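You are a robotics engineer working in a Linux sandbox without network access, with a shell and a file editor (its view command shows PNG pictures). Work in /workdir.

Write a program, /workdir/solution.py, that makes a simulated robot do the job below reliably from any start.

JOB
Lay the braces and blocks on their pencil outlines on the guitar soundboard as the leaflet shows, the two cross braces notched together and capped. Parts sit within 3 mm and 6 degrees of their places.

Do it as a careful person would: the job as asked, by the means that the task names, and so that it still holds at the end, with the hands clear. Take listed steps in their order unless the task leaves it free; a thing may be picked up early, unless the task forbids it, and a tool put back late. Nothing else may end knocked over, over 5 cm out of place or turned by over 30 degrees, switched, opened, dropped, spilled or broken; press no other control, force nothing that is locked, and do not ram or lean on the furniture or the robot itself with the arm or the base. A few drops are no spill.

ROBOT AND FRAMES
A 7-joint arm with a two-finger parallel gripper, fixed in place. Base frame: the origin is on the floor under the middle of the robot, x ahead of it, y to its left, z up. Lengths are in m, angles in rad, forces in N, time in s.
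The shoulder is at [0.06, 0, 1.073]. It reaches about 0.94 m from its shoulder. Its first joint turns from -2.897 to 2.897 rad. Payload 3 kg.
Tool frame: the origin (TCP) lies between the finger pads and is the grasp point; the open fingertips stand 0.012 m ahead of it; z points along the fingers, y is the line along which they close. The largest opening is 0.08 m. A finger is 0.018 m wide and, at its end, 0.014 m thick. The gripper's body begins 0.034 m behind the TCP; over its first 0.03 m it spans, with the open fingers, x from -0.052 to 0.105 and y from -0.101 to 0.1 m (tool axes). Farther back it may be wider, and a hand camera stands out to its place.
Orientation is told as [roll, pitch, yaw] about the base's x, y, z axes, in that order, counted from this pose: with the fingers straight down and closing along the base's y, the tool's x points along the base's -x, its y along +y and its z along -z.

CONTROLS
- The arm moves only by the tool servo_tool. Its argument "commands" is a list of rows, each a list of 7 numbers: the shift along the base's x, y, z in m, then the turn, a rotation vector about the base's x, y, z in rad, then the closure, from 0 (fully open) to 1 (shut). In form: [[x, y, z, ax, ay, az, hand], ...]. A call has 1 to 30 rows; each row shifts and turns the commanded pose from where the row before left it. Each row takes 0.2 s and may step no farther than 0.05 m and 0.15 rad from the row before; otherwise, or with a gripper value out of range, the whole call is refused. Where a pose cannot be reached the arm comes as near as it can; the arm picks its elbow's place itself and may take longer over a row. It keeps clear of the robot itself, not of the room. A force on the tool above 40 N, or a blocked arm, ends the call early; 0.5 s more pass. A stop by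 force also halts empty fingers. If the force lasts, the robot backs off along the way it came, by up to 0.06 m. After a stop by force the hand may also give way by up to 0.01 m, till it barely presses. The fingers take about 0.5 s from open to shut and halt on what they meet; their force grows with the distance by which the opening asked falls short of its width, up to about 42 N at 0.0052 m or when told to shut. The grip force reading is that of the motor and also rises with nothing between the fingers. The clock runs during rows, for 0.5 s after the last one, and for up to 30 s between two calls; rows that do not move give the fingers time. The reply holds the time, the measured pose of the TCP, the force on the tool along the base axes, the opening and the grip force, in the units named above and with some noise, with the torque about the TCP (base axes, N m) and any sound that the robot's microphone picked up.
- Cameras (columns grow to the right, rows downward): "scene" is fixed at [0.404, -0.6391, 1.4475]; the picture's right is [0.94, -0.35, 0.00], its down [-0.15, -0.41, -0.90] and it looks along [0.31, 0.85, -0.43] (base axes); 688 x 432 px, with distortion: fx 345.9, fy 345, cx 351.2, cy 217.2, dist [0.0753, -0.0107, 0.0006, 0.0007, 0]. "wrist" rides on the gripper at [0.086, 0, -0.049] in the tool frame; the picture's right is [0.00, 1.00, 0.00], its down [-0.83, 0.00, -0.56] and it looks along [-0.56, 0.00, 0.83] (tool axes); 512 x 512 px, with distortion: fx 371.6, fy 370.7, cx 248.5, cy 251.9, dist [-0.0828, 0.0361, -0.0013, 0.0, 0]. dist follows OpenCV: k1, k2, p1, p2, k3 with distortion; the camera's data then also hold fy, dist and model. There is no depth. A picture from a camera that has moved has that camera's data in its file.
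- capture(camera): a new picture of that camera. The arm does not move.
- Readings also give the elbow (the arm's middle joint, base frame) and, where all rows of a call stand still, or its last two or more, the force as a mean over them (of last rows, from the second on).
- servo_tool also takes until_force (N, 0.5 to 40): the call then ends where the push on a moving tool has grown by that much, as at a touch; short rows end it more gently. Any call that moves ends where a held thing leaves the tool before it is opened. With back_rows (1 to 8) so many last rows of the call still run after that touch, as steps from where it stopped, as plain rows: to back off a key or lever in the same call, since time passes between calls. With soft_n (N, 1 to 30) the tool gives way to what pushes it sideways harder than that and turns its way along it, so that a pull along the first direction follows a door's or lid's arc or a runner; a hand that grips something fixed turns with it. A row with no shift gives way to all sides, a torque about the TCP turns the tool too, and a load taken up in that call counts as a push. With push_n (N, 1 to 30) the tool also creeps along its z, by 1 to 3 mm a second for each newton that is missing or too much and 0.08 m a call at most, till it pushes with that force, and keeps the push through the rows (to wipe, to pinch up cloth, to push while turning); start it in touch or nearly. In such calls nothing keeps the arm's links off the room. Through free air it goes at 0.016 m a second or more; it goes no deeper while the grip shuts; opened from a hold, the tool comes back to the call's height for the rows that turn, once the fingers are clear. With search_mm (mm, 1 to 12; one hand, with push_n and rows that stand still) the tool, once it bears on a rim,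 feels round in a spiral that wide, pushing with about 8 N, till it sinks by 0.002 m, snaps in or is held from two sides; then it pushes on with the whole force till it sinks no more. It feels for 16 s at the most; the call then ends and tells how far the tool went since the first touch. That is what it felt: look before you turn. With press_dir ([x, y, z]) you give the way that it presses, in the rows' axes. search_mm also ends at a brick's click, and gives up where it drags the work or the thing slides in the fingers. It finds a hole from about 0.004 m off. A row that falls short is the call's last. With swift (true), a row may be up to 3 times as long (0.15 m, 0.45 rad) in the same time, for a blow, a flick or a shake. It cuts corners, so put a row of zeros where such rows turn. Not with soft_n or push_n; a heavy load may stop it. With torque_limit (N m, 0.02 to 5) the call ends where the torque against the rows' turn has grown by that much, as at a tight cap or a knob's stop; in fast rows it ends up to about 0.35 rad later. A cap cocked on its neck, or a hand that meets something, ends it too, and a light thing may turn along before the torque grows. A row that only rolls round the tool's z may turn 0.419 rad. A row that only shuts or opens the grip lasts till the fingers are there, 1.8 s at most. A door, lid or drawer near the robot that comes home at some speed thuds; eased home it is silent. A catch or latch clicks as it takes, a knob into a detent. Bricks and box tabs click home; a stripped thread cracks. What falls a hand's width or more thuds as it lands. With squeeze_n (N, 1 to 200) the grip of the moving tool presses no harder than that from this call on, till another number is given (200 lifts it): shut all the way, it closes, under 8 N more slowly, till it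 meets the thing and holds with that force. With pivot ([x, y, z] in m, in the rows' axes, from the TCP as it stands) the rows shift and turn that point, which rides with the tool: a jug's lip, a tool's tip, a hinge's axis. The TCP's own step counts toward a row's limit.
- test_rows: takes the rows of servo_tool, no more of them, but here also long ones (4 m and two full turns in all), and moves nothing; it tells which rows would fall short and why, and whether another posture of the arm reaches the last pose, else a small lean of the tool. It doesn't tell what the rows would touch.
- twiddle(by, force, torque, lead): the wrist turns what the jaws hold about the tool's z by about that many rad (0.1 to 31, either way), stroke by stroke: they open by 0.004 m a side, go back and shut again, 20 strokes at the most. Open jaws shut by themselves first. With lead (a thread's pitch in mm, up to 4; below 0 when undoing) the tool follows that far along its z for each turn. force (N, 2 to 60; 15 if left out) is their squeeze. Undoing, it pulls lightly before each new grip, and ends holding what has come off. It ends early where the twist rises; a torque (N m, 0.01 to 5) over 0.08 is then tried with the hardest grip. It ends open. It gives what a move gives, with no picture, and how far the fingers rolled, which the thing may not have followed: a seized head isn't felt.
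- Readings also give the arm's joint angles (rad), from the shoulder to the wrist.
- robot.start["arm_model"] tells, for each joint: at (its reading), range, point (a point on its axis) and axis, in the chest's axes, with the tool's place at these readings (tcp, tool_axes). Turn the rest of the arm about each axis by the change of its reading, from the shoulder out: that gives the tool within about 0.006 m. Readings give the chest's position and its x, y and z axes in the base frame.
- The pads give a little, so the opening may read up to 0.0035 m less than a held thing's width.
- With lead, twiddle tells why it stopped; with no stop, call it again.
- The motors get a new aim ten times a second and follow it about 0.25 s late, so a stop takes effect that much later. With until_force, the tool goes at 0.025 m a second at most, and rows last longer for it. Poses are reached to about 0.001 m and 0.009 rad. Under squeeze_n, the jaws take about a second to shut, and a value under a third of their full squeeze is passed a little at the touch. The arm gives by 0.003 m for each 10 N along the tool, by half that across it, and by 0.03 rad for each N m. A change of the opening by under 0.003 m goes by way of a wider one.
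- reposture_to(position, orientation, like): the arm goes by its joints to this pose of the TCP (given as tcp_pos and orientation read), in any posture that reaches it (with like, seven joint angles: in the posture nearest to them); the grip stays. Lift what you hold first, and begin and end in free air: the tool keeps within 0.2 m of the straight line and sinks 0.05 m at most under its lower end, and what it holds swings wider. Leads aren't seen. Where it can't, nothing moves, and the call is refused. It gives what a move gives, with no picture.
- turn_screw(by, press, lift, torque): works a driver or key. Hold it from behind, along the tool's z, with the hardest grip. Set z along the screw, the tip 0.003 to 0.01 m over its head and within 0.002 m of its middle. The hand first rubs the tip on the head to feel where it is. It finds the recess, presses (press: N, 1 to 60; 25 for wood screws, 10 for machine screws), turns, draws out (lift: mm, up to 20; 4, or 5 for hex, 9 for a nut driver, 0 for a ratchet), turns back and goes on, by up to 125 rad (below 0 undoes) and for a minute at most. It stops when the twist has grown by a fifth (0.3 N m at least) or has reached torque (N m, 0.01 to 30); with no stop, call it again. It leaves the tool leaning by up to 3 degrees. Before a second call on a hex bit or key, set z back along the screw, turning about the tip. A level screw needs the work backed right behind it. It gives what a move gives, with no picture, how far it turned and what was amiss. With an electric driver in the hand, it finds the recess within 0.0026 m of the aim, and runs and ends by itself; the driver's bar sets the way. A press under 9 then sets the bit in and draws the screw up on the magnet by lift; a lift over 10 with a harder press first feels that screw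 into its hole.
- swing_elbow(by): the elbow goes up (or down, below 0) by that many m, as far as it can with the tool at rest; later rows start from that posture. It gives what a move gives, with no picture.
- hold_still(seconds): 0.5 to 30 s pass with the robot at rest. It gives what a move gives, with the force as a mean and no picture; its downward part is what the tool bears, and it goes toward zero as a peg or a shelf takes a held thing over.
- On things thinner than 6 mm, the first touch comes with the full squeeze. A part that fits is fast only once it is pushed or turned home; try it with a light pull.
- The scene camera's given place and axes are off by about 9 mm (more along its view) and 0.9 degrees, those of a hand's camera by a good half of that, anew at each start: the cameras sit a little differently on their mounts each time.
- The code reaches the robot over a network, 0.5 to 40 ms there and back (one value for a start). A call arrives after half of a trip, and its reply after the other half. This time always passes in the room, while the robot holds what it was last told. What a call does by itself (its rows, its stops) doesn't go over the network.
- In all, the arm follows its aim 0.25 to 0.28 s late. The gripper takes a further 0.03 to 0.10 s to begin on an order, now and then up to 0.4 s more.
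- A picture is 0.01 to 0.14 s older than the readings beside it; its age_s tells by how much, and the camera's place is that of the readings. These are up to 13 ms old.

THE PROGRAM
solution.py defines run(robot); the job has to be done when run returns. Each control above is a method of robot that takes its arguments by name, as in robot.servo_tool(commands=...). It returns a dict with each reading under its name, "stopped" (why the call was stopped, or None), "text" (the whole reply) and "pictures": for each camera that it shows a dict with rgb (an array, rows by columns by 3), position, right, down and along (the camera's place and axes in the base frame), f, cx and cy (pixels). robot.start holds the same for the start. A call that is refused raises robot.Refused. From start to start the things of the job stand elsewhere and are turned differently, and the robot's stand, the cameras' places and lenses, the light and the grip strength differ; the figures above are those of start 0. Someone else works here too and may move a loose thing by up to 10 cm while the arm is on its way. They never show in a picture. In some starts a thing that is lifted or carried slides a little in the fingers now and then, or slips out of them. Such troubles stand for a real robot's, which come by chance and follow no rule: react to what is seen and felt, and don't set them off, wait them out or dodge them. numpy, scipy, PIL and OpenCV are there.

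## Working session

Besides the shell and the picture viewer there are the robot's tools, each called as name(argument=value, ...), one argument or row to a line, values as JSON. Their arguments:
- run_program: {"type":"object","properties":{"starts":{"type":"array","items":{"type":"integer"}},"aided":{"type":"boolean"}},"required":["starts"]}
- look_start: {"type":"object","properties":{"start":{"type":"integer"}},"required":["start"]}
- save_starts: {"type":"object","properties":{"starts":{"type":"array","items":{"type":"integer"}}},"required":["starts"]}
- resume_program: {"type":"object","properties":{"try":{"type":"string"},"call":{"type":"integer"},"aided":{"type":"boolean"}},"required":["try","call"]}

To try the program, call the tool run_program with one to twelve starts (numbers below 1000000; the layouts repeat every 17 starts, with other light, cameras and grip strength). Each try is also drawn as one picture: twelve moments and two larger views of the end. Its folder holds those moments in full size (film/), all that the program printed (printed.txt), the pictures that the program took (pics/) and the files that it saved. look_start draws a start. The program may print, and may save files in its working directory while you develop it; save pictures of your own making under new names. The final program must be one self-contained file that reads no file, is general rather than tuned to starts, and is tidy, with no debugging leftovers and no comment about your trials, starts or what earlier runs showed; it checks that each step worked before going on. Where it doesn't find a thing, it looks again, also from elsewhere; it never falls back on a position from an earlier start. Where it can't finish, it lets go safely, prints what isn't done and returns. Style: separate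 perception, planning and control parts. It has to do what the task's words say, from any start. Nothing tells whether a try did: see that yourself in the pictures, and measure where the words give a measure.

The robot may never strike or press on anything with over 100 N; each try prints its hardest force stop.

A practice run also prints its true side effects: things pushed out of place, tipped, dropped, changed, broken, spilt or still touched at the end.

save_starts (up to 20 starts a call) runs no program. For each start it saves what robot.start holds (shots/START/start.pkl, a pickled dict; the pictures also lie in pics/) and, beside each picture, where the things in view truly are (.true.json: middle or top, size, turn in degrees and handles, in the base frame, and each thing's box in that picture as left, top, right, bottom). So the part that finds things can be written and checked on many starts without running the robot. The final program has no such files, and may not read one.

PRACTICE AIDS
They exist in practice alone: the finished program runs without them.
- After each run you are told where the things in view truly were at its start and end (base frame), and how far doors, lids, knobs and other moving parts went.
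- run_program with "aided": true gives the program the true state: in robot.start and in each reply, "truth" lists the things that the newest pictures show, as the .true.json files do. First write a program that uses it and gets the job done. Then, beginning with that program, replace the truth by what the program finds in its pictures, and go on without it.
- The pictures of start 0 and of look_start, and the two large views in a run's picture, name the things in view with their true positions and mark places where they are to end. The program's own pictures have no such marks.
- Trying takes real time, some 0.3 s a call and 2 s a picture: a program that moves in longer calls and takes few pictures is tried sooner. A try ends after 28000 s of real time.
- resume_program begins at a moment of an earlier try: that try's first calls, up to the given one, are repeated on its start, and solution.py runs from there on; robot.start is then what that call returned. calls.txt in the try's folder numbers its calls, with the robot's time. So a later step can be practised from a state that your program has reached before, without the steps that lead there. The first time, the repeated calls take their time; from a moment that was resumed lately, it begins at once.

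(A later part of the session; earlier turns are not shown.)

```bash
cd /workdir && wc -l src/*.py && cat src/00_head.py src/10_drawing.py src/20_camera.py
```

```text
   134 src/00_head.py
   148 src/10_drawing.py
   243 src/20_camera.py
   340 src/30_parts.py
    95 src/40_bench.py
   101 src/50_reach.py
   508 src/55_room.py
   158 src/60_control.py
   145 src/65_scout.py
   174 src/67_hands.py
   114 src/70_job.py
  2160 total
"""Lay the braces and blocks on their pencil outlines on a guitar soundboard.

The program has four parts: the job's drawing, perception, planning and control; the
job at the end strings them together in the leaflet's order.  Lengths are in m and angles
in rad unless a table says otherwise.  Poses are 4 x 4 matrices in the robot's base frame.
The board frame has its origin on the soundboard's face where the cross braces meet,
y toward the neck and z up.
"""
import functools
import itertools
from dataclasses import dataclass, replace

import cv2
import numpy as np
from scipy import ndimage
from scipy.spatial.transform import Rotation

MM = 0.001
UP = np.array([0.0, 0.0, 1.0])


class Trouble(Exception):
    """A step didn't go as planned."""


class FellShort(Trouble):
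    """The arm didn't get to a pose."""


class Dropped(Exception):
    """A part has slipped out of the fingers."""


# ======================================================================================
# Geometry
# ======================================================================================

def frame(position=(0, 0, 0), axes=None):
    pose = np.eye(4)
    pose[:3, 3] = position
    if axes is not None:
        pose[:3, :3] = axes
    return pose


def shift(x=0.0, y=0.0, z=0.0):
    return frame((x, y, z))


def turn(x=0.0, y=0.0, z=0.0):
    """The pose that turns by this rotation vector."""
    return frame(axes=cv2.Rodrigues(np.array([x, y, z], float))[0])


def twist(step):
    """The pose for a shift and a rotation vector, given as six numbers."""
    return shift(*step[:3]) @ turn(*step[3:6])


def inverse(pose):
    return frame(-pose[:3, :3].T @ pose[:3, 3], pose[:3, :3].T)


def apply(pose, points):
    return np.asarray(points, float) @ pose[:3, :3].T + pose[:3, 3]


def rotation_vector(axes):
    return Rotation.from_matrix(axes[:3, :3]).as_rotvec()


def wrap(angle):
    return (angle + np.pi) % (2 * np.pi) - np.pi


def unit(vectors):
    return vectors / np.maximum(np.linalg.norm(vectors, axis=-1, keepdims=True), 1e-12)


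def at_height(points, z):
    points = np.asarray(points, float)
    return np.concatenate([points, np.full(points.shape[:-1] + (1,), z)], axis=-1)


def rectangle(length, width, x=0.0, y=0.0):
    return np.array([(1, 1), (-1, 1), (-1, -1), (1, -1)]) * (length / 2, width / 2) + (x, y)


def circle(radius, x=0.0, y=0.0):
    angles = np.linspace(0, 2 * np.pi, 32, endpoint=False)
    return np.c_[x + radius * np.cos(angles), y + radius * np.sin(angles)]


def placed_outline(pose, polygon):
    return apply(pose, at_height(polygon, 0))[:, :2]


def along_outline(polygon, spacing):
    """Evenly spaced points on a closed polygon, and its direction at each."""
    points, directions = [], []
    for a, b in zip(polygon, np.roll(polygon, -1, axis=0)):
        count = max(1, int(np.linalg.norm(b - a) / spacing))
        points.append(a + np.outer((np.arange(count) + 0.5) / count, b - a))
        directions.append(np.tile(unit(b - a), (count, 1)))
    return np.vstack(points), np.vstack(directions)


def encloses(polygon, points):
    """Which of the points (x, y) lie inside the polygon."""
    spokes = (polygon - points[..., None, :]) @ (1, 1j) + 1e-9 * (1 + 1j)
    return np.abs(np.angle(np.roll(spokes, -1, axis=-1) / spokes).sum(axis=-1)) > np.pi


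def fill(image, polygon, value):
    """Paint a polygon that is given in (column, row) pixels."""
    corners = np.round(np.clip(polygon, -1e5, 1e5) * 16).astype(np.int32)
    cv2.fillPoly(image, [corners], value, shift=4)


def robust_fit(residuals, guess, prior, scale, rounds=4):
    """Gauss-Newton with Cauchy weights; prior is each number's spread about zero."""
    values = np.array(guess, float)
    for _ in range(rounds):
        errors = residuals(values)
        slopes = np.array([(residuals(values + 1e-6 * e) - errors) / 1e-6
                           for e in np.eye(len(values))]).T
        spread = max(scale, 2 * np.median(np.abs(errors)))
        weights = 1 / (spread ** 2 + errors ** 2)
        stiffness = 1 / np.square(prior)
        values -= np.linalg.solve(slopes.T @ (slopes * weights[:, None]) + np.diag(stiffness),
                                  slopes.T @ (weights * errors) + stiffness * values)
    return values


# ======================================================================================
# The job's drawing: the parts, their places and the things that they lie among
# ======================================================================================

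QUARTER_TURNS = sorted(np.round(Rotation.create_group("O").as_matrix()), key=lambda m: (-m[2, 2], -m[0, 0]))


class Shape:
    """A part's body: a side profile (x, z, in mm) of one width, or a flat plan (x, y).

    Its origin is in the middle of the face that goes on the soundboard.  Twins are the turns
    that leave the body as it is; stances are its poses at rest on the plane z = 0 with the
    long side along x, the upright one first.
    """

    def __init__(self, name, wood, profile, depth, flat=False):
        self.name, self.wood = name, wood
        self.tone = "spruce" if wood == "spruce" else "dark"
        profile = np.array(profile, float) * MM
        depth *= MM
        count = len(profile)
        if flat:
            ends = [at_height(profile, z) for z in (0, depth)]
        else:
            ends = [at_height(profile, y)[:, [0, 2, 1]] for y in (depth / 2, -depth / 2)]
        self.corners = np.vstack(ends)
        self.size = np.ptp(self.corners, axis=0)
        self.middle = np.array([0, 0, self.size[2] / 2])
        ring = list(range(count))
        self.faces = [ring[::-1], [count + i for i in ring]]
        self.faces += [[i, (i + 1) % count, (i + 1) % count + count, i + count] for i in ring]
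        self.normals = unit(np.array([
            np.cross(self.corners[f], np.roll(self.corners[f], -1, axis=0)).sum(axis=0)
            for f in self.faces]))
        self.footprint = profile if flat else rectangle(*self.size[:2])
        sides = {edge: number for number, face in enumerate(self.faces)
                 for edge in zip(face, np.roll(face, -1))}
        self.edges = np.array([(*edge, number, sides[edge[::-1]]) for edge, number in sides.items()])
        self.twins = [twin for twin in (self.turned(axes) for axes in QUARTER_TURNS)
                      if self.distance(twin, np.eye(4)) < 0.1 * MM]
        self.stances = [np.eye(4)]
        for axes in QUARTER_TURNS:
            spans = np.abs(axes) @ self.size
            stance = shift(z=spans[2] / 2) @ frame(axes=axes) @ shift(*-self.middle)
            if (spans[0] >= spans[1] and spans[2] < 5 * spans[1]
                    and all(self.distance(stance, other) > 0.1 * MM for other in self.stances)):
                self.stances.append(stance)

    @functools.cache
    def skin(self, spacing):
        """Points all over the body's surface."""
        points = []
        for face, normal in zip(self.faces, self.normals):
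            corners = self.corners[face]
            along = unit(corners[1] - corners[0])
            axes = frame(corners[0], np.array([along, np.cross(normal, along), normal]).T)
            outline = apply(inverse(axes), corners)[:, :2]
            grid = Grid(axes, *zip(outline.min(axis=0), outline.max(axis=0)), spacing)
            points += [grid.points()[encloses(outline, grid.local(*np.indices(grid.shape)))],
                       along_outline(corners, spacing)[0], corners]
        return np.vstack(points)

    def turned(self, axes):
        return shift(*self.middle) @ frame(axes=axes) @ shift(*-self.middle)

    def distance(self, pose, other):
        """How far the body's corners in one pose are from the nearest ones in the other."""
        gaps = apply(pose, self.corners)[:, None] - apply(other, self.corners)
        return np.linalg.norm(gaps, axis=2).min(axis=1).max()


def box(name, wood, length, width, height):
    return Shape(name, wood, rectangle(length, height, y=height / 2), width)


def tapered(name, length, width, height):
    end, shoulder = length / 2, 0.3 * length
    return Shape(name, "spruce", [(-end, 0), (end, 0), (end, 2.5), (shoulder, height),
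                                  (-shoulder, height), (-end, 2.5)], width)


def cross_brace(name, notch_up, only_notch=False):
    near, far = NOTCH_AT / MM - 4.2, NOTCH_AT / MM + 4.2
    under = [] if notch_up else [(near, 0), (near, 7.7), (far, 7.7), (far, 0)]
    over = [(far, 15), (far, 7.3), (near, 7.3), (near, 15)] if notch_up else []
    if only_notch:
        return Shape(name, "spruce", [(near - 3, 0), *under, (far + 3, 0), (far + 3, 15), *over, (near - 3, 15)], 7)
    return Shape(name, "spruce", [(-150, 0), *under, (150, 0), (150, 2.5), (87, 12.8), (52, 9.8),
                                  (10, 15), *over, (-60, 15), (-113, 12.5), (-150, 2.5)], 7)


NOTCH_AT = -28 * MM
PLATE = Shape("bridge plate", "rosewood", [(-69, -16), (69, -16), (33.8, 16), (-33.8, 16)], 4, True)
FLAT = box("wide flat brace", "spruce", 168, 16, 5)
STRIP = box("soundhole strip", "spruce", 46, 10, 6)
SHORT = box("short soundhole block", "spruce", 24, 7, 9)
LOWER = cross_brace("lower cross brace", notch_up=True)
UPPER = cross_brace("upper cross brace", notch_up=False)
CAP = box("lap cap", "rosewood", 36, 7, 5)
THICK = tapered("thick upper bar", 194, 10, 16)
TONE = tapered("long tone bar", 204, 6, 12)
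FINGER = tapered("finger brace", 50, 6, 10)
NECK = box("neck block", "mahogany", 52, 28, 56)
TAIL = box("tail block", "mahogany", 56, 16, 56)
BLOCKS = (NECK, TAIL)
ON_THE_LAP = (UPPER, CAP)
LOOKALIKES = [(THICK, TONE), (FINGER, STRIP)]
NOTCHES = {LOWER: cross_brace("notch", True, only_notch=True), UPPER: cross_brace("notch", False, only_notch=True)}
RISERS = {shape: box("riser", "walnut", 0.55 * shape.size[0] / MM, 11, 8) for shape in (PLATE, FLAT, STRIP, CAP)}

# In the leaflet's order: shape, x, y, z in mm and turn in degrees, in the board frame.
PLACES = [(shape, shift(x * MM, y * MM, z * MM) @ turn(z=np.radians(angle)))
          for shape, x, y, z, angle in [
    (FLAT, 0, 146, 0, 0), (PLATE, 0, -54, 0, 0),
    (SHORT, 0, 25.6, 0, 0), (STRIP, 52, 90, 0, 90), (STRIP, -52, 90, 0, 90),
    (LOWER, 20.81, -18.74, 0, -42),
    (UPPER, -20.81, -18.74, 0, -138),
    (CAP, 0, 0, 15, -42),
    (THICK, 0, 123, 0, 0),
    (TONE, 11, -114.9, 0, -12.3), (TONE, -17, -148, 0, -15),
    (FINGER, 98, -46.5, 0, 48), (FINGER, 66.85, -18.35, 0, 48),
    (FINGER, -66.85, -18.35, 0, -48), (FINGER, -98, -46.5, 0, -48),
    (NECK, 0, 174, 0, 0), (TAIL, 0, -195, 0, 0)]]

HALF_SOUNDBOARD = np.array([
    (0, -209), (53, -205), (74, -200), (99, -190), (120, -175), (132, -160), (142, -140),
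    (146, -115), (145, -90), (137, -60), (124, -30), (106, 0), (98, 20), (95, 40), (98, 60),
    (107, 90), (112, 115), (109, 140), (103, 160), (91, 175), (77, 185), (57, 190)]) * MM
SOUNDBOARD = np.vstack([HALF_SOUNDBOARD, [(0, 0.1925)], HALF_SOUNDBOARD[:0:-1] * (-1, 1)])
SOUNDHOLE = circle(0.0385, y=0.070)
WORKBOARD = rectangle(0.315, 0.442, y=-0.009)
CLAMPS = [circle(0.012, side * x, y) for side in (1, -1) for x, y in ((0.1165, 0.14), (0.1105, -0.191))]
BENCH_FRONT = -0.204
MAT_SIZE = np.array([0.329, 0.199])
LEAFLET_WIDTH, LEAFLET_DEPTH, LEAFLET_HEIGHT, LEAFLET_SLOPE = 0.415, 0.3, 0.29, 1.8

# Heights over the soundboard's face, and that face's usual height as a first guess.
BENCH_Z, MAT_Z, RISER_Z, WORKBOARD_Z, CLAMP_Z, TRAY_Z = -0.024, -0.012, -0.004, -0.003, 0.007, 0.011
LAP_Z = 0.015
USUAL_HEIGHT = 0.76

# The robot: tool axes with the fingers down, the hand camera's usual seat, and the shoulder.
FINGERS_DOWN = frame(axes=np.diag([-1.0, 1.0, -1.0]))
CAMERA_SEAT = shift(0.086, 0, -0.049) @ turn(y=-0.598) @ turn(z=np.pi / 2)
SHOULDER = np.array([0.06, 0.0, 1.073])
FINGERTIP, FULL_OPENING = 0.012, 0.08


# ======================================================================================
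# Perception: cameras, and where the soundboard lies
# ======================================================================================

class View:
    """One picture and the camera's pose; the hand camera's follows from the tool's pose."""

    def __init__(self, picture, tool=None, opening=None):
        self.tool, self.opening = tool, opening
        axes = np.array([picture["right"], picture["down"], picture["along"]]).T
        self.pose = frame(picture["position"], axes) if tool is None else tool @ CAMERA_SEAT
        self.focal = np.array([picture["f"], picture.get("fy", picture["f"])])
        self.centre = np.array([picture["cx"], picture["cy"]])
        self.lens = np.array(picture.get("dist", np.zeros(5)), float)
        self.matrix = np.vstack([np.c_[np.diag(self.focal), self.centre], (0, 0, 1)])
        self.smooth, self.masks = cv2.GaussianBlur(np.float32(picture["rgb"]), (0, 0), 0.6), {}
        self.clear = np.ones(self.smooth.shape[:2], np.uint8)
        self.relief = np.zeros(self.clear.shape, np.float32)        # nothing lower than this shows in a pixel
        if tool is not None:
            self.mask_fingers()

    def project(self, points, pose=None):
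        """Pixels (column, row) of these points; what the lens can't see goes far outside."""
        pose = self.pose if pose is None else pose
        local = (np.asarray(points, float) - pose[:3, 3]) @ pose[:3, :3]
        depth = np.maximum(local[..., 2], 1e-3)
        x, y = local[..., 0] / depth, local[..., 1] / depth
        r2 = np.minimum(x * x + y * y, 2.0)
        k1, k2, p1, p2, k3 = self.lens
        radial = 1 + r2 * (k1 + r2 * (k2 + r2 * k3))
        near = r2 < 2.0
        return np.stack([x * radial + near * (2 * p1 * x * y + p2 * (r2 + 2 * x * x)),
                         y * radial + near * (p1 * (r2 + 2 * y * y) + 2 * p2 * x * y)],
                        axis=-1) * self.focal + self.centre

    def mask_fingers(self):
        for side in (1, -1):
            inner = self.opening / 2 - 0.0005
            sections = ((0.013, 0, 0.0155), (-0.012, 0, 0.017), (-0.045, 0.002, 0.03))
            for pair in zip(sections, sections[1:]):
                corners = [(x, side * (inner + y), z) for z, *ys in pair for y in ys
                           for x in (-0.0115, 0.0115)]
                pixels = self.project(apply(self.tool, corners)).astype(np.float32)
                fill(self.clear, cv2.convexHull(pixels)[:, 0], 0)

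    def shows(self, pixels):
        return sample(self.clear, pixels, cv2.INTER_NEAREST, cv2.BORDER_CONSTANT) > 0

    def amount(self, material, pixels):
        return sample(self.masks[material], pixels) / 255

    def brightness(self):
        return np.log(self.smooth.sum(axis=2) + 10)

    def sort_colours(self, reference):
        """Soft masks of the materials, by their colours beside that of the soundboard."""
        red, green, blue = np.moveaxis(np.log((self.smooth + 3) / (reference + 3), dtype=np.float32), 2, 0)
        redness, warmth = red - green, green - blue
        felt = ramp(redness, -0.25, -0.4) * ramp(warmth, -0.25, -0.15)
        pale = (np.abs(redness) < 0.05) & (np.abs(warmth) < 0.06) & (green > -0.7)
        backdrop = np.zeros_like(felt)
        for patch in hulls(opened(felt > 0.5, 3), 1500) + hulls(opened(pale, 9), 1500):
            fill(backdrop, patch, 1)
        reddish = ramp(redness - np.minimum(0.7 * warmth + 0.13, 0.28), -0.01, 0.07) * ramp(redness, -0.02, 0.04)
        glossy = cv2.morphologyEx(ramp(redness, -0.04, 0) * ramp(warmth, -0.1, -0.14), cv2.MORPH_OPEN, np.ones((3, 3)))
        greyish = backdrop * ramp(redness, -0.38, -0.2) * ramp(warmth + 0.15 * redness, -0.06, -0.11)
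        not_red, not_yellow = (1 - widened(opened(vivid & (green > -2.4), 2), 9)
                               for vivid in (redness > 0.68, warmth + 0.3 * green > 0.62))
        spruce = (ramp(warmth + 0.25 * np.minimum(green + 0.35, 0), 0.13, 0.23) * ramp(redness, -0.2, -0.05)
                  * ramp(redness - 0.2 * warmth, 0.24, 0.18) * ramp(green, -2.2, -1.8) * not_yellow)
        dark = (np.max([reddish, glossy, greyish], axis=0) * not_red * ramp(green, -0.25, -0.4)
                * ramp(green, -2.8, -2.4) * ramp(warmth, -0.35, -0.28))
        fringe = widened(opened(dark > 0.7, 3), 7) * widened(felt, 7) * (1 - felt) * (1 - spruce) * (green < -0.8)
        masks = {"spruce": spruce, "dark": np.maximum(dark, fringe), "felt": felt,
                 "yellow": ramp(warmth, 0.25, 0.35) * ramp(redness, -0.1, 0),
                 "paper": ramp(green, -0.25, -0.1) * ramp(warmth, -0.06, -0.11)}
        self.masks = {material: np.uint8(255 * mask) for material, mask in masks.items()}


def widened(mask, cells):
    return cv2.dilate(mask, np.ones((cells, cells), np.uint8))


def opened(mask, cells):
    kernel = cv2.getStructuringElement(cv2.MORPH_ELLIPSE, (cells, cells))
    return cv2.morphologyEx(mask.astype(np.uint8), cv2.MORPH_OPEN, kernel)


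def hulls(mask, least_area):
    """The convex outlines (column, row) of a mask's patches, the largest first."""
    contours = cv2.findContours(mask.astype(np.uint8), cv2.RETR_EXTERNAL, cv2.CHAIN_APPROX_SIMPLE)[0]
    outlines = sorted(map(cv2.convexHull, contours), key=cv2.contourArea, reverse=True)
    return [outline[:, 0] for outline in outlines if cv2.contourArea(outline) > least_area]


def ramp(values, zero, one):
    return np.clip((values - zero) / (one - zero), 0, 1)


def sample(image, pixels, method=cv2.INTER_LINEAR, border=cv2.BORDER_REPLICATE):
    """The image's values at an array of (column, row) positions."""
    shape = pixels.shape[:-1]
    if not pixels.size:
        return np.zeros(shape + image.shape[2:], image.dtype)
    grid = np.clip(pixels, -1e4, 1e4).astype(np.float32).reshape(shape[0], -1, 2)
    return cv2.remap(image, grid, None, method, borderMode=border).reshape(shape + image.shape[2:])


class Grid:
    """Square cells over a patch of a horizontal frame; rows go with x and columns with y."""

    def __init__(self, pose, x_range, y_range, cell):
        self.pose, self.cell = pose, cell
        self.origin = np.array([x_range[0], y_range[0]])
        self.shape = tuple(int(round((high - low) / cell)) + 1 for low, high in (x_range, y_range))

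    def local(self, rows, columns):
        return np.stack([rows, columns], axis=-1) * self.cell + self.origin

    def points(self, z=0.0):
        return apply(self.pose, at_height(self.local(*np.indices(self.shape)), z))

    def pixels(self, local):
        return ((np.asarray(local)[..., :2] - self.origin) / self.cell)[..., ::-1]

    def patches(self, mask, least_area):
        return [self.local(hull[:, 1], hull[:, 0]) for hull in hulls(mask, least_area / self.cell ** 2)]

    def paint(self, image, polygon, value):
        fill(image, self.pixels(polygon), value)


def match_soundboard(view, around, reach, angles, cell):
    """Best (score, board pose) for the pale guitar shape on its dark workboard."""
    patch = Grid(np.eye(4), *zip(WORKBOARD.min(axis=0), WORKBOARD.max(axis=0)), cell)
    template = np.zeros(patch.shape, np.float32)
    patch.paint(template, SOUNDBOARD, 1)
    patch.paint(template, SOUNDHOLE, 0)
    green = np.log(view.smooth[..., 1] + 10)
    best = (-1.0, around)
    for angle in angles:
        grid = Grid(around @ turn(z=angle), *zip(WORKBOARD.min(axis=0) - reach,
                                                 WORKBOARD.max(axis=0) + reach), cell)
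        pixels = view.project(grid.points())
        image = np.where(view.shows(pixels), sample(green, pixels), np.median(green))
        scores = cv2.matchTemplate(image.astype(np.float32), template, cv2.TM_CCOEFF_NORMED)
        scores[cv2.matchTemplate(image.astype(np.float32), template - template.mean(),
                                 cv2.TM_CCORR) < 0.05 * template.size] = -1
        row, column = np.unravel_index(scores.argmax(), scores.shape)
        if scores[row, column] > best[0]:
            best = (scores[row, column], grid.pose @ shift(row * cell - reach, column * cell - reach))
    return best


def find_soundboard(view, around, reach):
    _, rough = match_soundboard(view, around, reach, np.radians(np.arange(0, 360, 10)), 0.008)
    return match_soundboard(view, rough, 0.016, np.radians(np.arange(-8, 8.1, 1)), 0.002)


def peak_offsets(response):
    """Per row: the index of the greatest value, refined by a parabola, and whether it is inside."""
    top = response.argmax(axis=1)
    inside = (top > 0) & (top < response.shape[1] - 1)
    top = np.clip(top, 1, response.shape[1] - 2)
    before, at, after = (response[np.arange(len(top)), top + i] for i in (-1, 0, 1))
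    return top + np.clip((before - after) / (2 * (before + after - 2 * at) - 1e-9), -1, 1), inside


def find_marks(view, board, polygons, reach, pencil):
    """Find pencil lines, or edges that are bright on their left, near where they should be.

    Gives their points in the board frame, the pixels found and the directions across.
    """
    points, directions = (at_height(np.vstack(a), 0) for a in
                          zip(*(along_outline(p, 0.008) for p in polygons)))
    pixels = view.project(apply(board, points))
    along = unit(view.project(apply(board, points + MM * directions)) - pixels)
    across = along[:, ::-1] * (-1, 1)
    steps = np.arange(-reach - 2, reach + 2.01, 0.25)
    line = pixels[:, None] + across[:, None] * steps[:, None]
    brightness = view.brightness()
    values = np.mean([sample(brightness, line + along[:, None] * t, cv2.INTER_CUBIC)
                      for t in (-1.5, 0, 1.5)], axis=0)
    if pencil:
        response, least = (values[:, :-16] + values[:, 16:]) / 2 - values[:, 8:-8], 0.05
    else:
        response, least = values[:, :-16] - values[:, 16:], 0.45
    index, inside = peak_offsets(response)
    good = inside & (response.max(axis=1) > least) & view.shows(line).all(axis=1)
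    return points[good], (pixels + across * (index * 0.25 - reach)[:, None])[good], across[good]


def sight_board(view, board):
    """The board's pose as this one view has it, from its rim and pencil lines; None if unclear."""
    rim = [SOUNDBOARD, SOUNDHOLE[::-1]]
    outlines = [placed_outline(place, shape.footprint) for shape, place in PLACES if shape is not CAP]
    for polygons, reach, slack in ((rim, 24, 0.003), (rim, 8, 0.01), (outlines, 3, 0.05), (outlines, 1.5, 0.05)):
        points, found, across = find_marks(view, board, polygons, reach, polygons is outlines)
        if len(points) < (30 if polygons is rim else 150):
            return None

        def residuals(step):
            return ((view.project(apply(board @ twist(step), points)) - found) * across).sum(axis=1)

        step = robust_fit(residuals, np.zeros(6), [0.02, 0.02, 0.02, slack, slack, 0.05], 0.3)
        error, board = np.median(np.abs(residuals(step))), board @ twist(step)
    return board if error < 0.3 else None


class Calibration:
    """The hand camera's true seat and the board's pose, from the pencil drawing in several views."""

    def __init__(self, views, board):
        self.seat, self.board = CAMERA_SEAT, board
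        for _ in range(2):
            sightings = []
            for view in views:
                view.pose = view.tool @ self.seat
                seen = sight_board(view, self.board)
                if seen is not None:
                    sightings.append((view.tool, inverse(seen) @ view.pose))
            if len(sightings) < 4:
                raise Trouble("the soundboard's pencil lines aren't in view")

            def poses(values):
                return CAMERA_SEAT @ twist(values[:6]), board @ shift(*values[6:9]) @ turn(z=values[9])

            def residuals(values):
                seat, trial = poses(values)
                slips = [inverse(tool) @ trial @ camera @ inverse(seat) for tool, camera in sightings]
                return np.concatenate([np.r_[slip[:3, 3], 0.2 * rotation_vector(slip)] for slip in slips])

            self.seat, self.board = poses(robust_fit(residuals, np.zeros(10), [0.05] * 10, 0.5 * MM, rounds=6))
        face = Grid(self.board, (-0.08, 0.08), (-0.17, 0), 0.004).points().reshape(-1, 3)
        self.colour = np.median(np.vstack([sample(v.smooth, v.project(face))[v.shows(v.project(face))]
                                           for v in views]), axis=0)

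    def correct(self, view):
        view.pose = view.tool @ self.seat
        view.sort_colours(self.colour)
        return view
```

```bash
cd /workdir && cat src/30_parts.py
```

```text
# ======================================================================================
# Perception: the parts
# ======================================================================================

@dataclass(eq=False)
class Part:
    shape: Shape
    pose: np.ndarray
    fit: float = 0.0        # how well the pictures bear out its outline, from 0 to 1
    seen: float = 0.0       # how many whole outlines' worth the pictures show
    sure: bool = False      # whether close views have told it from the shapes that look like it

    @property
    def middle(self):
        return apply(self.pose, self.shape.middle)

    @property
    def corners(self):
        return apply(self.pose, self.shape.corners)

    @property
    def level(self):
        """A frame in the part's middle, with z up and x along its longest level side."""
        spans = self.pose[:2, :3] * self.shape.size
        x, y = spans[:, np.linalg.norm(spans, axis=0).argmax()]
        return shift(*self.middle) @ turn(z=np.arctan2(y, x))

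    @property
    def stance(self):
        """The number of the stance that it is nearest to; 0 is upright."""
        return int(np.argmax([max(round((self.pose @ twin @ inverse(stance))[2, 2], 6) for twin in self.shape.twins)
                              for stance in self.shape.stances]))

    def ray_depths(self, eye, points, margin):
        """Where the rays from eye meet the part's box (1 at the points); inf where they miss."""
        start = apply(inverse(self.pose), eye) - self.shape.middle
        steps = (points - eye) @ self.pose[:3, :3] + 1e-12
        half = np.sign(steps) * (self.shape.size / 2 + margin)
        entry, leave = ((-half - start) / steps).max(axis=1), ((half - start) / steps).min(axis=1)
        return np.where(entry < leave, entry, np.inf)

    def silhouette(self, view, image, value):
        pixels = view.project(self.corners)
        if np.abs(pixels - view.centre).max() < 1.3 * view.focal[0]:
            for face in self.shape.faces:
                fill(image, pixels[face], value)


def visible_edges(part, view, others, spacing):
    """Sample the edges of the part's faces that look toward the camera.

    Gives points, their pixels, the outward directions in the picture, whether each is on
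    the outline or a crease, and how many pixels of plain face lie beside it.
    """
    shape, eye, corners = part.shape, view.pose[:3, 3], part.corners
    normals = shape.normals @ part.pose[:3, :3].T
    anchors = corners[[face[0] for face in shape.faces]]
    facing = (normals * unit(eye - anchors)).sum(axis=1)
    first, second, own, beside = shape.edges.T
    crease = facing[beside] > 0
    keep = (facing[own] > 0) & ~(crease & ((own > beside) | ((normals[own] * normals[beside]).sum(axis=1) > 0.5)))
    lengths = np.linalg.norm(corners[second] - corners[first], axis=1)
    counts = keep * np.ceil(lengths / spacing).astype(int)
    edge = np.repeat(np.arange(len(counts)), counts)
    share = (np.arange(len(edge)) - np.repeat(np.cumsum(counts) - counts, counts) + 1) / (counts[edge] + 1)
    along = (corners[second] - corners[first])[edge]
    points, along = corners[first][edge] + share[:, None] * along, unit(along)
    pixels = view.project(points)
    outward = unit(view.project(points + 0.1 * MM * along) - pixels)[:, ::-1] * (-1, 1)
    room = np.full(len(edge), np.inf)
    for faces, counted in ((own[edge], True), (beside[edge], crease[edge])):
        inward = np.cross(normals[faces], along)
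        depth = np.abs(inward @ part.pose[:3, :3]) @ shape.size
        width = np.abs(((view.project(points + 0.1 * MM * inward) - pixels) * outward).sum(axis=1))
        room = np.where(counted, np.minimum(room, width * depth / (0.1 * MM)), room)
    good = (view.shows(pixels + 3 * outward) & view.shows(pixels - 3 * outward)
            & (sample(view.relief, pixels, cv2.INTER_NEAREST) < points[:, 2]))
    for other in others:
        depths = other.ray_depths(eye, points, 0.7 * MM)
        good &= depths > (1e6 if other.shape.tone == shape.tone else 0.99)
    return points[good], pixels[good], outward[good], ~crease[edge][good], room[good]


def measure_edges(part, view, others, reach, sharp):
    """Search the picture across the part's edges.

    Gives the points, how far out each edge was found (pixels, nan where not) and the pixels
    per metre of motion.  The plain search follows the wood's colour; the sharp one finds the
    steepest step, also along creases.
    """
    spacing = float(np.clip(part.shape.size[0] / 40, 1.2 * MM, 3 * MM))
    points, pixels, outward, outline, room = visible_edges(part, view, others, spacing)
    keep = room > 3 if sharp else outline
    points, pixels, outward, outline = points[keep], pixels[keep], outward[keep], outline[keep]
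    if not len(points):
        return points, np.zeros(0), points
    steps = np.arange(-reach - 2.5, reach + 2.6, 0.5)
    line = pixels[:, None] + outward[:, None] * steps[:, None]
    wood = ndimage.uniform_filter1d(view.amount(part.shape.tone, line), 3, axis=1)
    response = wood[:, 2:-8] - wood[:, 8:-2]
    least = 0.3
    if sharp:
        colours = sample(view.smooth, line, cv2.INTER_CUBIC)
        steepness = np.linalg.norm(colours[:, 4:-6] - colours[:, 6:-4], axis=2)
        gate = np.where(outline, response.max(axis=1) > least, True)
        response = steepness * gate[:, None] * np.where(outline[:, None], np.clip(response / least, 0, 1), 1)
        least = 5.0
    else:
        response = response * (1 - 0.3 * np.abs(steps[5:-5]) / reach)
    index, inside = peak_offsets(response)
    offsets = np.where(inside & (response.max(axis=1) > least), index * 0.5 - reach, np.nan)
    slopes = np.stack([((view.project(points + 0.1 * MM * axis) - pixels) * outward).sum(axis=1)
                       for axis in np.eye(3)], axis=1) / (0.1 * MM)
    return points, offsets, slopes


FREE = np.array([0.02, 0.02, 0.02, 0.3, 0.3, 0.3])
NO_ROLL = FREE * (1, 1, 1, 1e-4, 1, 1)
RESTING = FREE * (1, 1, 1e-4, 1e-4, 1e-4, 1)


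def fit_part(part, views, others, slack, reaches, sharp=False, axes=None):
    """Move the part till its edges lie on those in the pictures.

    slack tells how freely it shifts along and turns about the axes (its level frame by
    default); reaches are the search distances in pixels, one for each round.
    """
    part = Part(part.shape, part.pose)
    others = [o for o in others if np.linalg.norm(o.middle - part.middle)
              < (o.shape.size[0] + part.shape.size[0]) / 2 + 0.07]
    views = [v for v in views if v.shows(v.project(np.vstack([part.corners, part.middle]))).any()]
    pivot = part.level if axes is None else axes
    start, values = part.pose, np.zeros(7)
    stiffness = 1 / np.square(np.r_[slack, 0.05])
    for reach in reaches:
        found = [measure_edges(part, view, others, reach, sharp) for view in views]
        if not sum(np.isfinite(offsets).sum() for _, offsets, _ in found) > 8:
            return part
        points, offsets, slopes = (np.concatenate(a) for a in zip(*found))
        good = np.isfinite(offsets)
        points, offsets = apply(inverse(pivot), points[good]), offsets[good]
        slopes = slopes[good] @ pivot[:3, :3]
        slopes = np.c_[slopes, np.cross(points - values[:3], slopes), np.ones(len(points))]
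        step = -values * (np.arange(7) == 6)
        for spread in np.maximum(np.array([0.6, 0.3, 0.15]) * reach, 0.35 if sharp else 0.7):
            errors = offsets - values[6] - slopes @ step
            weights = 1 / (spread ** 2 + errors ** 2)
            step += np.linalg.solve(slopes.T @ (slopes * weights[:, None]) + np.diag(stiffness),
                                    slopes.T @ (weights * errors) - stiffness * (values + step))
        values += step
        part.pose = pivot @ twist(values[:6]) @ inverse(pivot) @ start
    return judge(part, views, others)


def judge(part, views, others):
    """Set how well the pictures bear out the part's outline, and how much of it they show."""
    offsets = np.concatenate([measure_edges(part, view, others, 4, False)[1] for view in views] + [[]])
    if len(offsets) > 8:
        swell = np.clip(np.median(np.nan_to_num(offsets)), -0.7, 0.7)
        part.fit = np.nan_to_num(np.exp(-np.square((offsets - swell) / 1.5))).mean()
        part.seen = len(offsets) * np.clip(part.shape.size[0] / 40, 1.2 * MM, 3 * MM) / (2 * part.shape.size[:2].sum())
    return part


def levelled(part):
    """The part's pose, turned about its middle till a face is level."""
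    axes = part.pose[:3, :3]
    top = axes[:, np.abs(axes[2]).argmax()]
    return shift(*part.middle) @ turn(*np.cross(top * np.sign(top[2]), UP)) @ shift(*-part.middle) @ part.pose


def set_level(part, bench, within):
    """The part laid exactly flat on the surface under it; None if it is too far from that."""
    pose = levelled(part)
    local = apply(inverse(bench.board) @ pose, part.shape.skin(0.005))
    surfaces = set(bench.ground_at(local).tolist())
    if part.shape in RISERS and np.isclose(max(surfaces), MAT_Z):
        surfaces.add(RISER_Z)
    if part.shape is CAP:
        surfaces.add(LAP_Z)
    drop = min((local[:, 2].min() - z for z in surfaces), key=abs)
    if max(part.shape.distance(pose, part.pose), abs(drop)) > within:
        return None
    return Part(part.shape, shift(z=-drop) @ pose, part.fit, part.seen)


def crispness(part, views, others):
    """How closely the steepest steps in the pictures follow the part's edges, from 0 to 1."""
    offsets = np.concatenate([measure_edges(part, view, others, 2.5, True)[1] for view in views] + [[]])
    return np.nan_to_num(np.exp(-np.square(offsets + 0.3))).sum() / max(len(offsets), 20)


def slid_into_place(part, views, others):
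    """The part, shifted along its length if its wood is plainly seen to lie farther along."""
    length, step = part.shape.size[0], 2 * MM
    count = round(length / step)
    ends = part.shape.corners[np.abs(part.shape.corners[:, 0]) > 0.49 * length]
    spine = apply(part.pose, np.outer(np.arange(3 * count + 1) * step - 1.5 * length, (1, 0, 0)) + (0, 0, ends[:, 2].max() - MM))
    votes = np.zeros(len(spine))
    for view in views:
        pixels = view.project(spine)
        shown = view.shows(pixels) & (sample(view.relief, pixels, cv2.INTER_NEAREST) < spine[:, 2])
        for other in others:
            shown &= other.ray_depths(view.pose[:3, 3], spine, MM) > (1e6 if other.shape.tone == part.shape.tone else 1)
        votes += shown * (2 * view.amount(part.shape.tone, pixels) - 1)
    offsets = np.arange(-count, count + 1) * step
    scores = np.convolve(np.clip(votes, -1, 1), np.ones(count + 1), "valid") * step - 0.02 * np.abs(offsets)
    if part.shape.tone != "spruce" or scores.max() < scores[count] + 0.008:
        return part
    return replace(part, pose=part.pose @ shift(offsets[scores.argmax()]))


def identify(part, views, others, bench):
    """Measure a part in close views, trying each stance of each shape that it may be taken for.

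    The fit of the part that is returned is its crispness.
    """
    slack = FREE if part.shape in BLOCKS else NO_ROLL
    shapes = next((group for group in LOOKALIKES if part.shape in group and not part.sure), [part.shape])
    rough = slid_into_place(fit_part(part, views, others, slack, (14, 10, 6)), views, others)
    upright = min((rough.pose @ part.shape.turned(axes) for axes in QUARTER_TURNS),
                  key=lambda pose: np.abs(pose - rough.level)[:3, :3].sum())
    options = []
    for shape in shapes:
        for stance in shape.stances:
            guess = Part(shape, upright @ shift(*part.shape.middle) @ frame(axes=stance[:3, :3]) @ shift(*-shape.middle))
            guess = fit_part(guess, views, others, slack, (10, 6, 4))
            for start, freedom, favour in ((guess, FREE, 0), (set_level(guess, bench, 4.5 * MM), RESTING, 0.15)):
                if start:
                    option = fit_part(start, views, others, freedom, (4, 3, 2, 1.5), sharp=True)
                    option.fit = crispness(option, views, others)
                    options.append((option.fit + favour, option))
    best = max(options, key=lambda option: option[0])[1]
    if best.shape in NOTCHES and not part.sure:
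        best.shape = max(NOTCHES, key=lambda shape: crispness(Part(NOTCHES[shape], best.pose), views, others))
    return best


def overhead(views, grid, material, heights, known=()):
    """For each cell: the best share of views that show this material at one height, and that height.

    What the bench or known parts hide counts for nothing; the share is nan where no view shows the cell.
    """
    layers = []
    for view in views:
        hidden = np.zeros_like(view.clear)
        for part in known:
            part.silhouette(view, hidden, 1)
        clear = view.clear * (1 - widened(hidden, 5))
        layers.append([cv2.undistort(image, view.matrix, view.lens)
                       for image in (np.dstack([view.masks[material] * clear, 255 * clear]), view.relief)])
    best, level = np.full(grid.shape, -1, np.float32), np.zeros(grid.shape)
    for z in heights:
        cells = np.array([[0, grid.cell, grid.origin[0]], [grid.cell, 0, grid.origin[1]], [0, 0, z], [0, 0, 1]])
        total = np.zeros((*grid.shape, 2), np.float32)
        for view, (layer, relief) in zip(views, layers):
            total += cv2.warpPerspective(layer * (relief < grid.pose[2, 3] + z)[..., None],
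                                         view.matrix @ (inverse(view.pose) @ grid.pose @ cells)[:3],
                                         grid.shape[::-1], flags=cv2.INTER_LINEAR | cv2.WARP_INVERSE_MAP)
        share = np.where(total[..., 1] > 0.9 * 255, total[..., 0] / (total[..., 1] + 0.2 * 255), -1)
        level[share > best], best = z, np.maximum(best, share)
    return np.where(best < 0, np.nan, best), level


def longest_bar(points):
    """The points (x, y, z) that make the longest straight bar among these."""
    best = np.zeros(len(points), bool)
    for angle in np.radians(np.arange(0, 180, 1.5)):
        across = points[:, :2] @ (-np.sin(angle), np.cos(angle))
        counts, edges = np.histogram(across, np.arange(across.min(), across.max() + 0.004, 0.002))
        band = np.abs(across - edges[np.convolve(counts, np.ones(4))[2:len(counts) + 2].argmax()] - 0.002) < 0.01
        if band.sum() > best.sum():
            best = band
    return points[best]


def guesses(shape, points, ground, lenient):
    """Poses in which this shape could be the blob of points (in the board frame)."""
    centre = points.mean(axis=0)
    x, y = np.linalg.eigh(np.cov(points[:, :2].T))[1][:, 1]
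    axes = shift(*centre[:2]) @ turn(z=np.arctan2(y, x))
    local = apply(inverse(axes), points)
    low, high = local[:, 0].min(), local[:, 0].max()
    for stance in shape.stances:
        length, width, height = np.abs(stance[:3, :3]) @ shape.size
        spare, stance = high - low - length, shift(z=-height / 2) @ stance
        if shape in BLOCKS:
            if -0.02 < spare < 0.05:
                for angle in np.radians(np.arange(0, 180, 30)):
                    yield axes @ shift(z=ground(centre[:2]) + height / 2) @ turn(z=angle) @ stance
            continue
        if -0.012 < spare < 0.02:
            middles = [(low + high) / 2]
        elif lenient and spare > -0.6 * length:
            middles = [low + length / 2, high - length / 2]
        else:
            continue
        rise, level = np.polyfit(local[:, 0], local[:, 2], 1) if length > 0.1 else (0, centre[2])
        for middle, angle in itertools.product(middles, (0, np.pi) if shape is PLATE else (0,)):
            yield (axes @ shift(middle, 0, level + rise * middle) @ turn(y=-np.arctan(rise))
                   @ turn(z=angle) @ stance)


def find_parts(views, bench, wanted, known, least=0.4):
    """Find as many of the wanted shapes as the views show, apart from the known parts."""
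    wanted, found, grid = list(wanted), [], bench.search_grid
    for lenient in (False, True, True):
        options = []
        for tone in {shape.tone for shape in wanted}:
            share, height = overhead(views, grid, tone, np.arange(-0.021, 0.018, 0.003), known + found)
            wood = (share > 0.68) & bench.searched()
            bridged = cv2.morphologyEx(wood.astype(np.uint8), cv2.MORPH_CLOSE, np.ones((15, 15))) > 0
            labels, count = ndimage.label(wood | bridged & np.isnan(share), np.ones((3, 3)))
            for rows, columns in ndimage.value_indices(labels * wood, ignore_value=0).values():
                points = np.c_[grid.local(rows, columns), height[rows, columns]]
                if len(points) < 15:
                    continue
                points = longest_bar(points) if tone == "spruce" else points
                for shape in {shape for shape in wanted if shape.tone == tone}:
                    slack = FREE if shape in BLOCKS else NO_ROLL
                    for guess in guesses(shape, points, bench.ground_at, lenient):
                        part = fit_part(Part(shape, grid.pose @ guess), views, known + found, slack, (10, 6, 4))
                        if part.fit > 0.33:
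                            part = fit_part(part, views, known + found, slack, (4, 3, 2), sharp=True)
                            part.fit = crispness(part, views, known + found)
                            options.append(part)
        for part in sorted(options, key=lambda p: -p.fit):
            if (part.fit > least and part.seen > 0.6 and part.shape in wanted and bench.bears(part)
                    and not any(overlap(part, other) for other in known + found)):
                wanted.remove(part.shape)
                found.append(part)
    return found


def overlap(part, other):
    """Whether two parts claim the same room."""
    small, large = sorted((part, other), key=lambda p: p.shape.size.prod())
    spine = np.outer(np.linspace(-0.45, 0.45, 19), small.shape.size * (1, 0, 0)) + small.shape.middle
    local = apply(inverse(large.pose) @ small.pose, spine) - large.shape.middle
    return (np.abs(local) < large.shape.size / 2 + 0.001).all(axis=1).mean() > 0.3
```

```bash
cd /workdir && cat src/40_bench.py
```

```text
# ======================================================================================
# Perception: the bench that the parts lie on
# ======================================================================================

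def enclosing_box(points):
    """The level pose and size of the smallest rectangle round these points, long side along x."""
    centre, size, angle = cv2.minAreaRect(np.float32(points / MM))
    return (shift(*np.array(centre) * MM) @ turn(z=np.radians(angle + 90 * (size[1] > size[0]))),
            np.sort(size)[::-1] * MM)


def find_leaflet(views, grid):
    """The middle of the leaflet's foot in the board frame, x toward its back; None if unseen."""
    paper = np.nan_to_num(overhead(views, grid, "paper", [BENCH_Z])[0])
    best, foot = 0.25, None
    for angle in np.radians(np.arange(-40, 40.1, 1)):
        turned = Grid(turn(z=angle), (0.05, 0.45), (-0.6, 0.6), 0.003)
        image = sample(paper, grid.pixels(turned.points()), border=cv2.BORDER_CONSTANT)
        band = cv2.blur(image, (round(LEAFLET_WIDTH / turned.cell), 3))
        scores = band[4:] - band[:-4]
        row, column = np.unravel_index(scores.argmax(), scores.shape)
        if scores[row, column] > best:
            best, foot = scores[row, column], turned.pose @ shift(*turned.local(row + 2, column))
    return foot


class Bench:
    """Heights of all that stays put (mats, workboard, tray, leaflet), in the board frame."""

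    def __init__(self, board, views=()):
        self.board = board
        self.grid = Grid(board, (-0.45, 0.6), (-0.9, 0.9), 0.001)
        self.search_grid = Grid(board, (BENCH_FRONT - 0.03, 0.42), (-0.78, 0.78), 0.0015)
        self.ground = np.full(self.grid.shape, BENCH_Z, np.float32)
        self.mats, self.risers = [], []
        for polygon, z in [(WORKBOARD, WORKBOARD_Z), (SOUNDBOARD, 0), (SOUNDHOLE, WORKBOARD_Z),
                           *((clamp, CLAMP_Z) for clamp in CLAMPS)]:
            self.grid.paint(self.ground, polygon, z)
        if views:
            self.add_mats(views)
            self.add_tray(views)
            self.add_leaflet(views)

    def add_mats(self, views):
        felt = overhead(views, self.search_grid, "felt", [MAT_Z])[0] > 0.5
        felt = cv2.morphologyEx(opened(felt, 5), cv2.MORPH_CLOSE, np.ones((19, 19)))
        self.mats = [enclosing_box(patch)[0] for patch in self.search_grid.patches(felt, 0.03)]
        for mat in self.mats:
            self.grid.paint(self.ground, placed_outline(mat, rectangle(*MAT_SIZE)), MAT_Z)

    def add_tray(self, views):
        yellow = overhead(views, self.search_grid, "yellow", [TRAY_Z - 0.003])[0] > 0.6
        for patch in self.search_grid.patches(opened(yellow, 25), 0.005):
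            pose, size = enclosing_box(patch)
            self.grid.paint(self.ground, placed_outline(pose, rectangle(*size + 0.004)), TRAY_Z)

    def add_leaflet(self, views):
        self.leaflet = find_leaflet(views, self.search_grid)
        if self.leaflet is not None:
            for back in np.arange(-0.004, LEAFLET_HEIGHT / LEAFLET_SLOPE, 0.002):
                slab = rectangle(LEAFLET_DEPTH - back, LEAFLET_WIDTH + 0.02, x=(LEAFLET_DEPTH + back) / 2)
                self.grid.paint(self.ground, placed_outline(self.leaflet, slab), BENCH_Z + LEAFLET_SLOPE * (back + 0.008))

    def mark_relief(self, view):
        """Tell the view where the mats and the workboard hide what lies beside them."""
        slabs = [(placed_outline(mat, rectangle(*MAT_SIZE)), MAT_Z) for mat in self.mats] + [(WORKBOARD, WORKBOARD_Z)]
        view.relief[:] = 0
        for outline, z in slabs:
            pixels = view.project(apply(self.board, at_height(along_outline(outline, 0.004)[0], z)))
            fill(view.relief, pixels, self.board[2, 3] + z - 4 * MM)

    def add_riser(self, riser):
        if not any(overlap(riser, other) for other in self.risers):
            self.risers.append(riser)
            self.grid.paint(self.ground, placed_outline(inverse(self.board) @ riser.pose, riser.shape.footprint), RISER_Z)

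    def note_riser_under(self, part):
        """Enter the block under a thin part that lies raised over a mat."""
        pose = inverse(self.board) @ part.pose
        if part.shape in RISERS and pose[2, 2] > 0.999 and abs(pose[2, 3] - RISER_Z) < 0.5 * MM:
            self.add_riser(Part(RISERS[part.shape], part.pose @ shift(z=MAT_Z - RISER_Z)))

    def ground_at(self, local):
        return sample(self.ground, self.grid.pixels(np.atleast_2d(local)), cv2.INTER_NEAREST).squeeze()

    def bears(self, part):
        """Whether the part neither sinks into the bench nor floats far over it."""
        local = apply(inverse(self.board) @ part.pose, part.shape.skin(0.01))
        clearance = local[:, 2] - self.ground_at(local)
        return np.percentile(clearance, 5) > -0.006 and clearance.min() < 0.02

    def searched(self):
        """The cells of the search grid in which a part can lie."""
        cells = self.search_grid.local(*np.indices(self.search_grid.shape))
        return self.ground_at(cells) < TRAY_Z - MM
```

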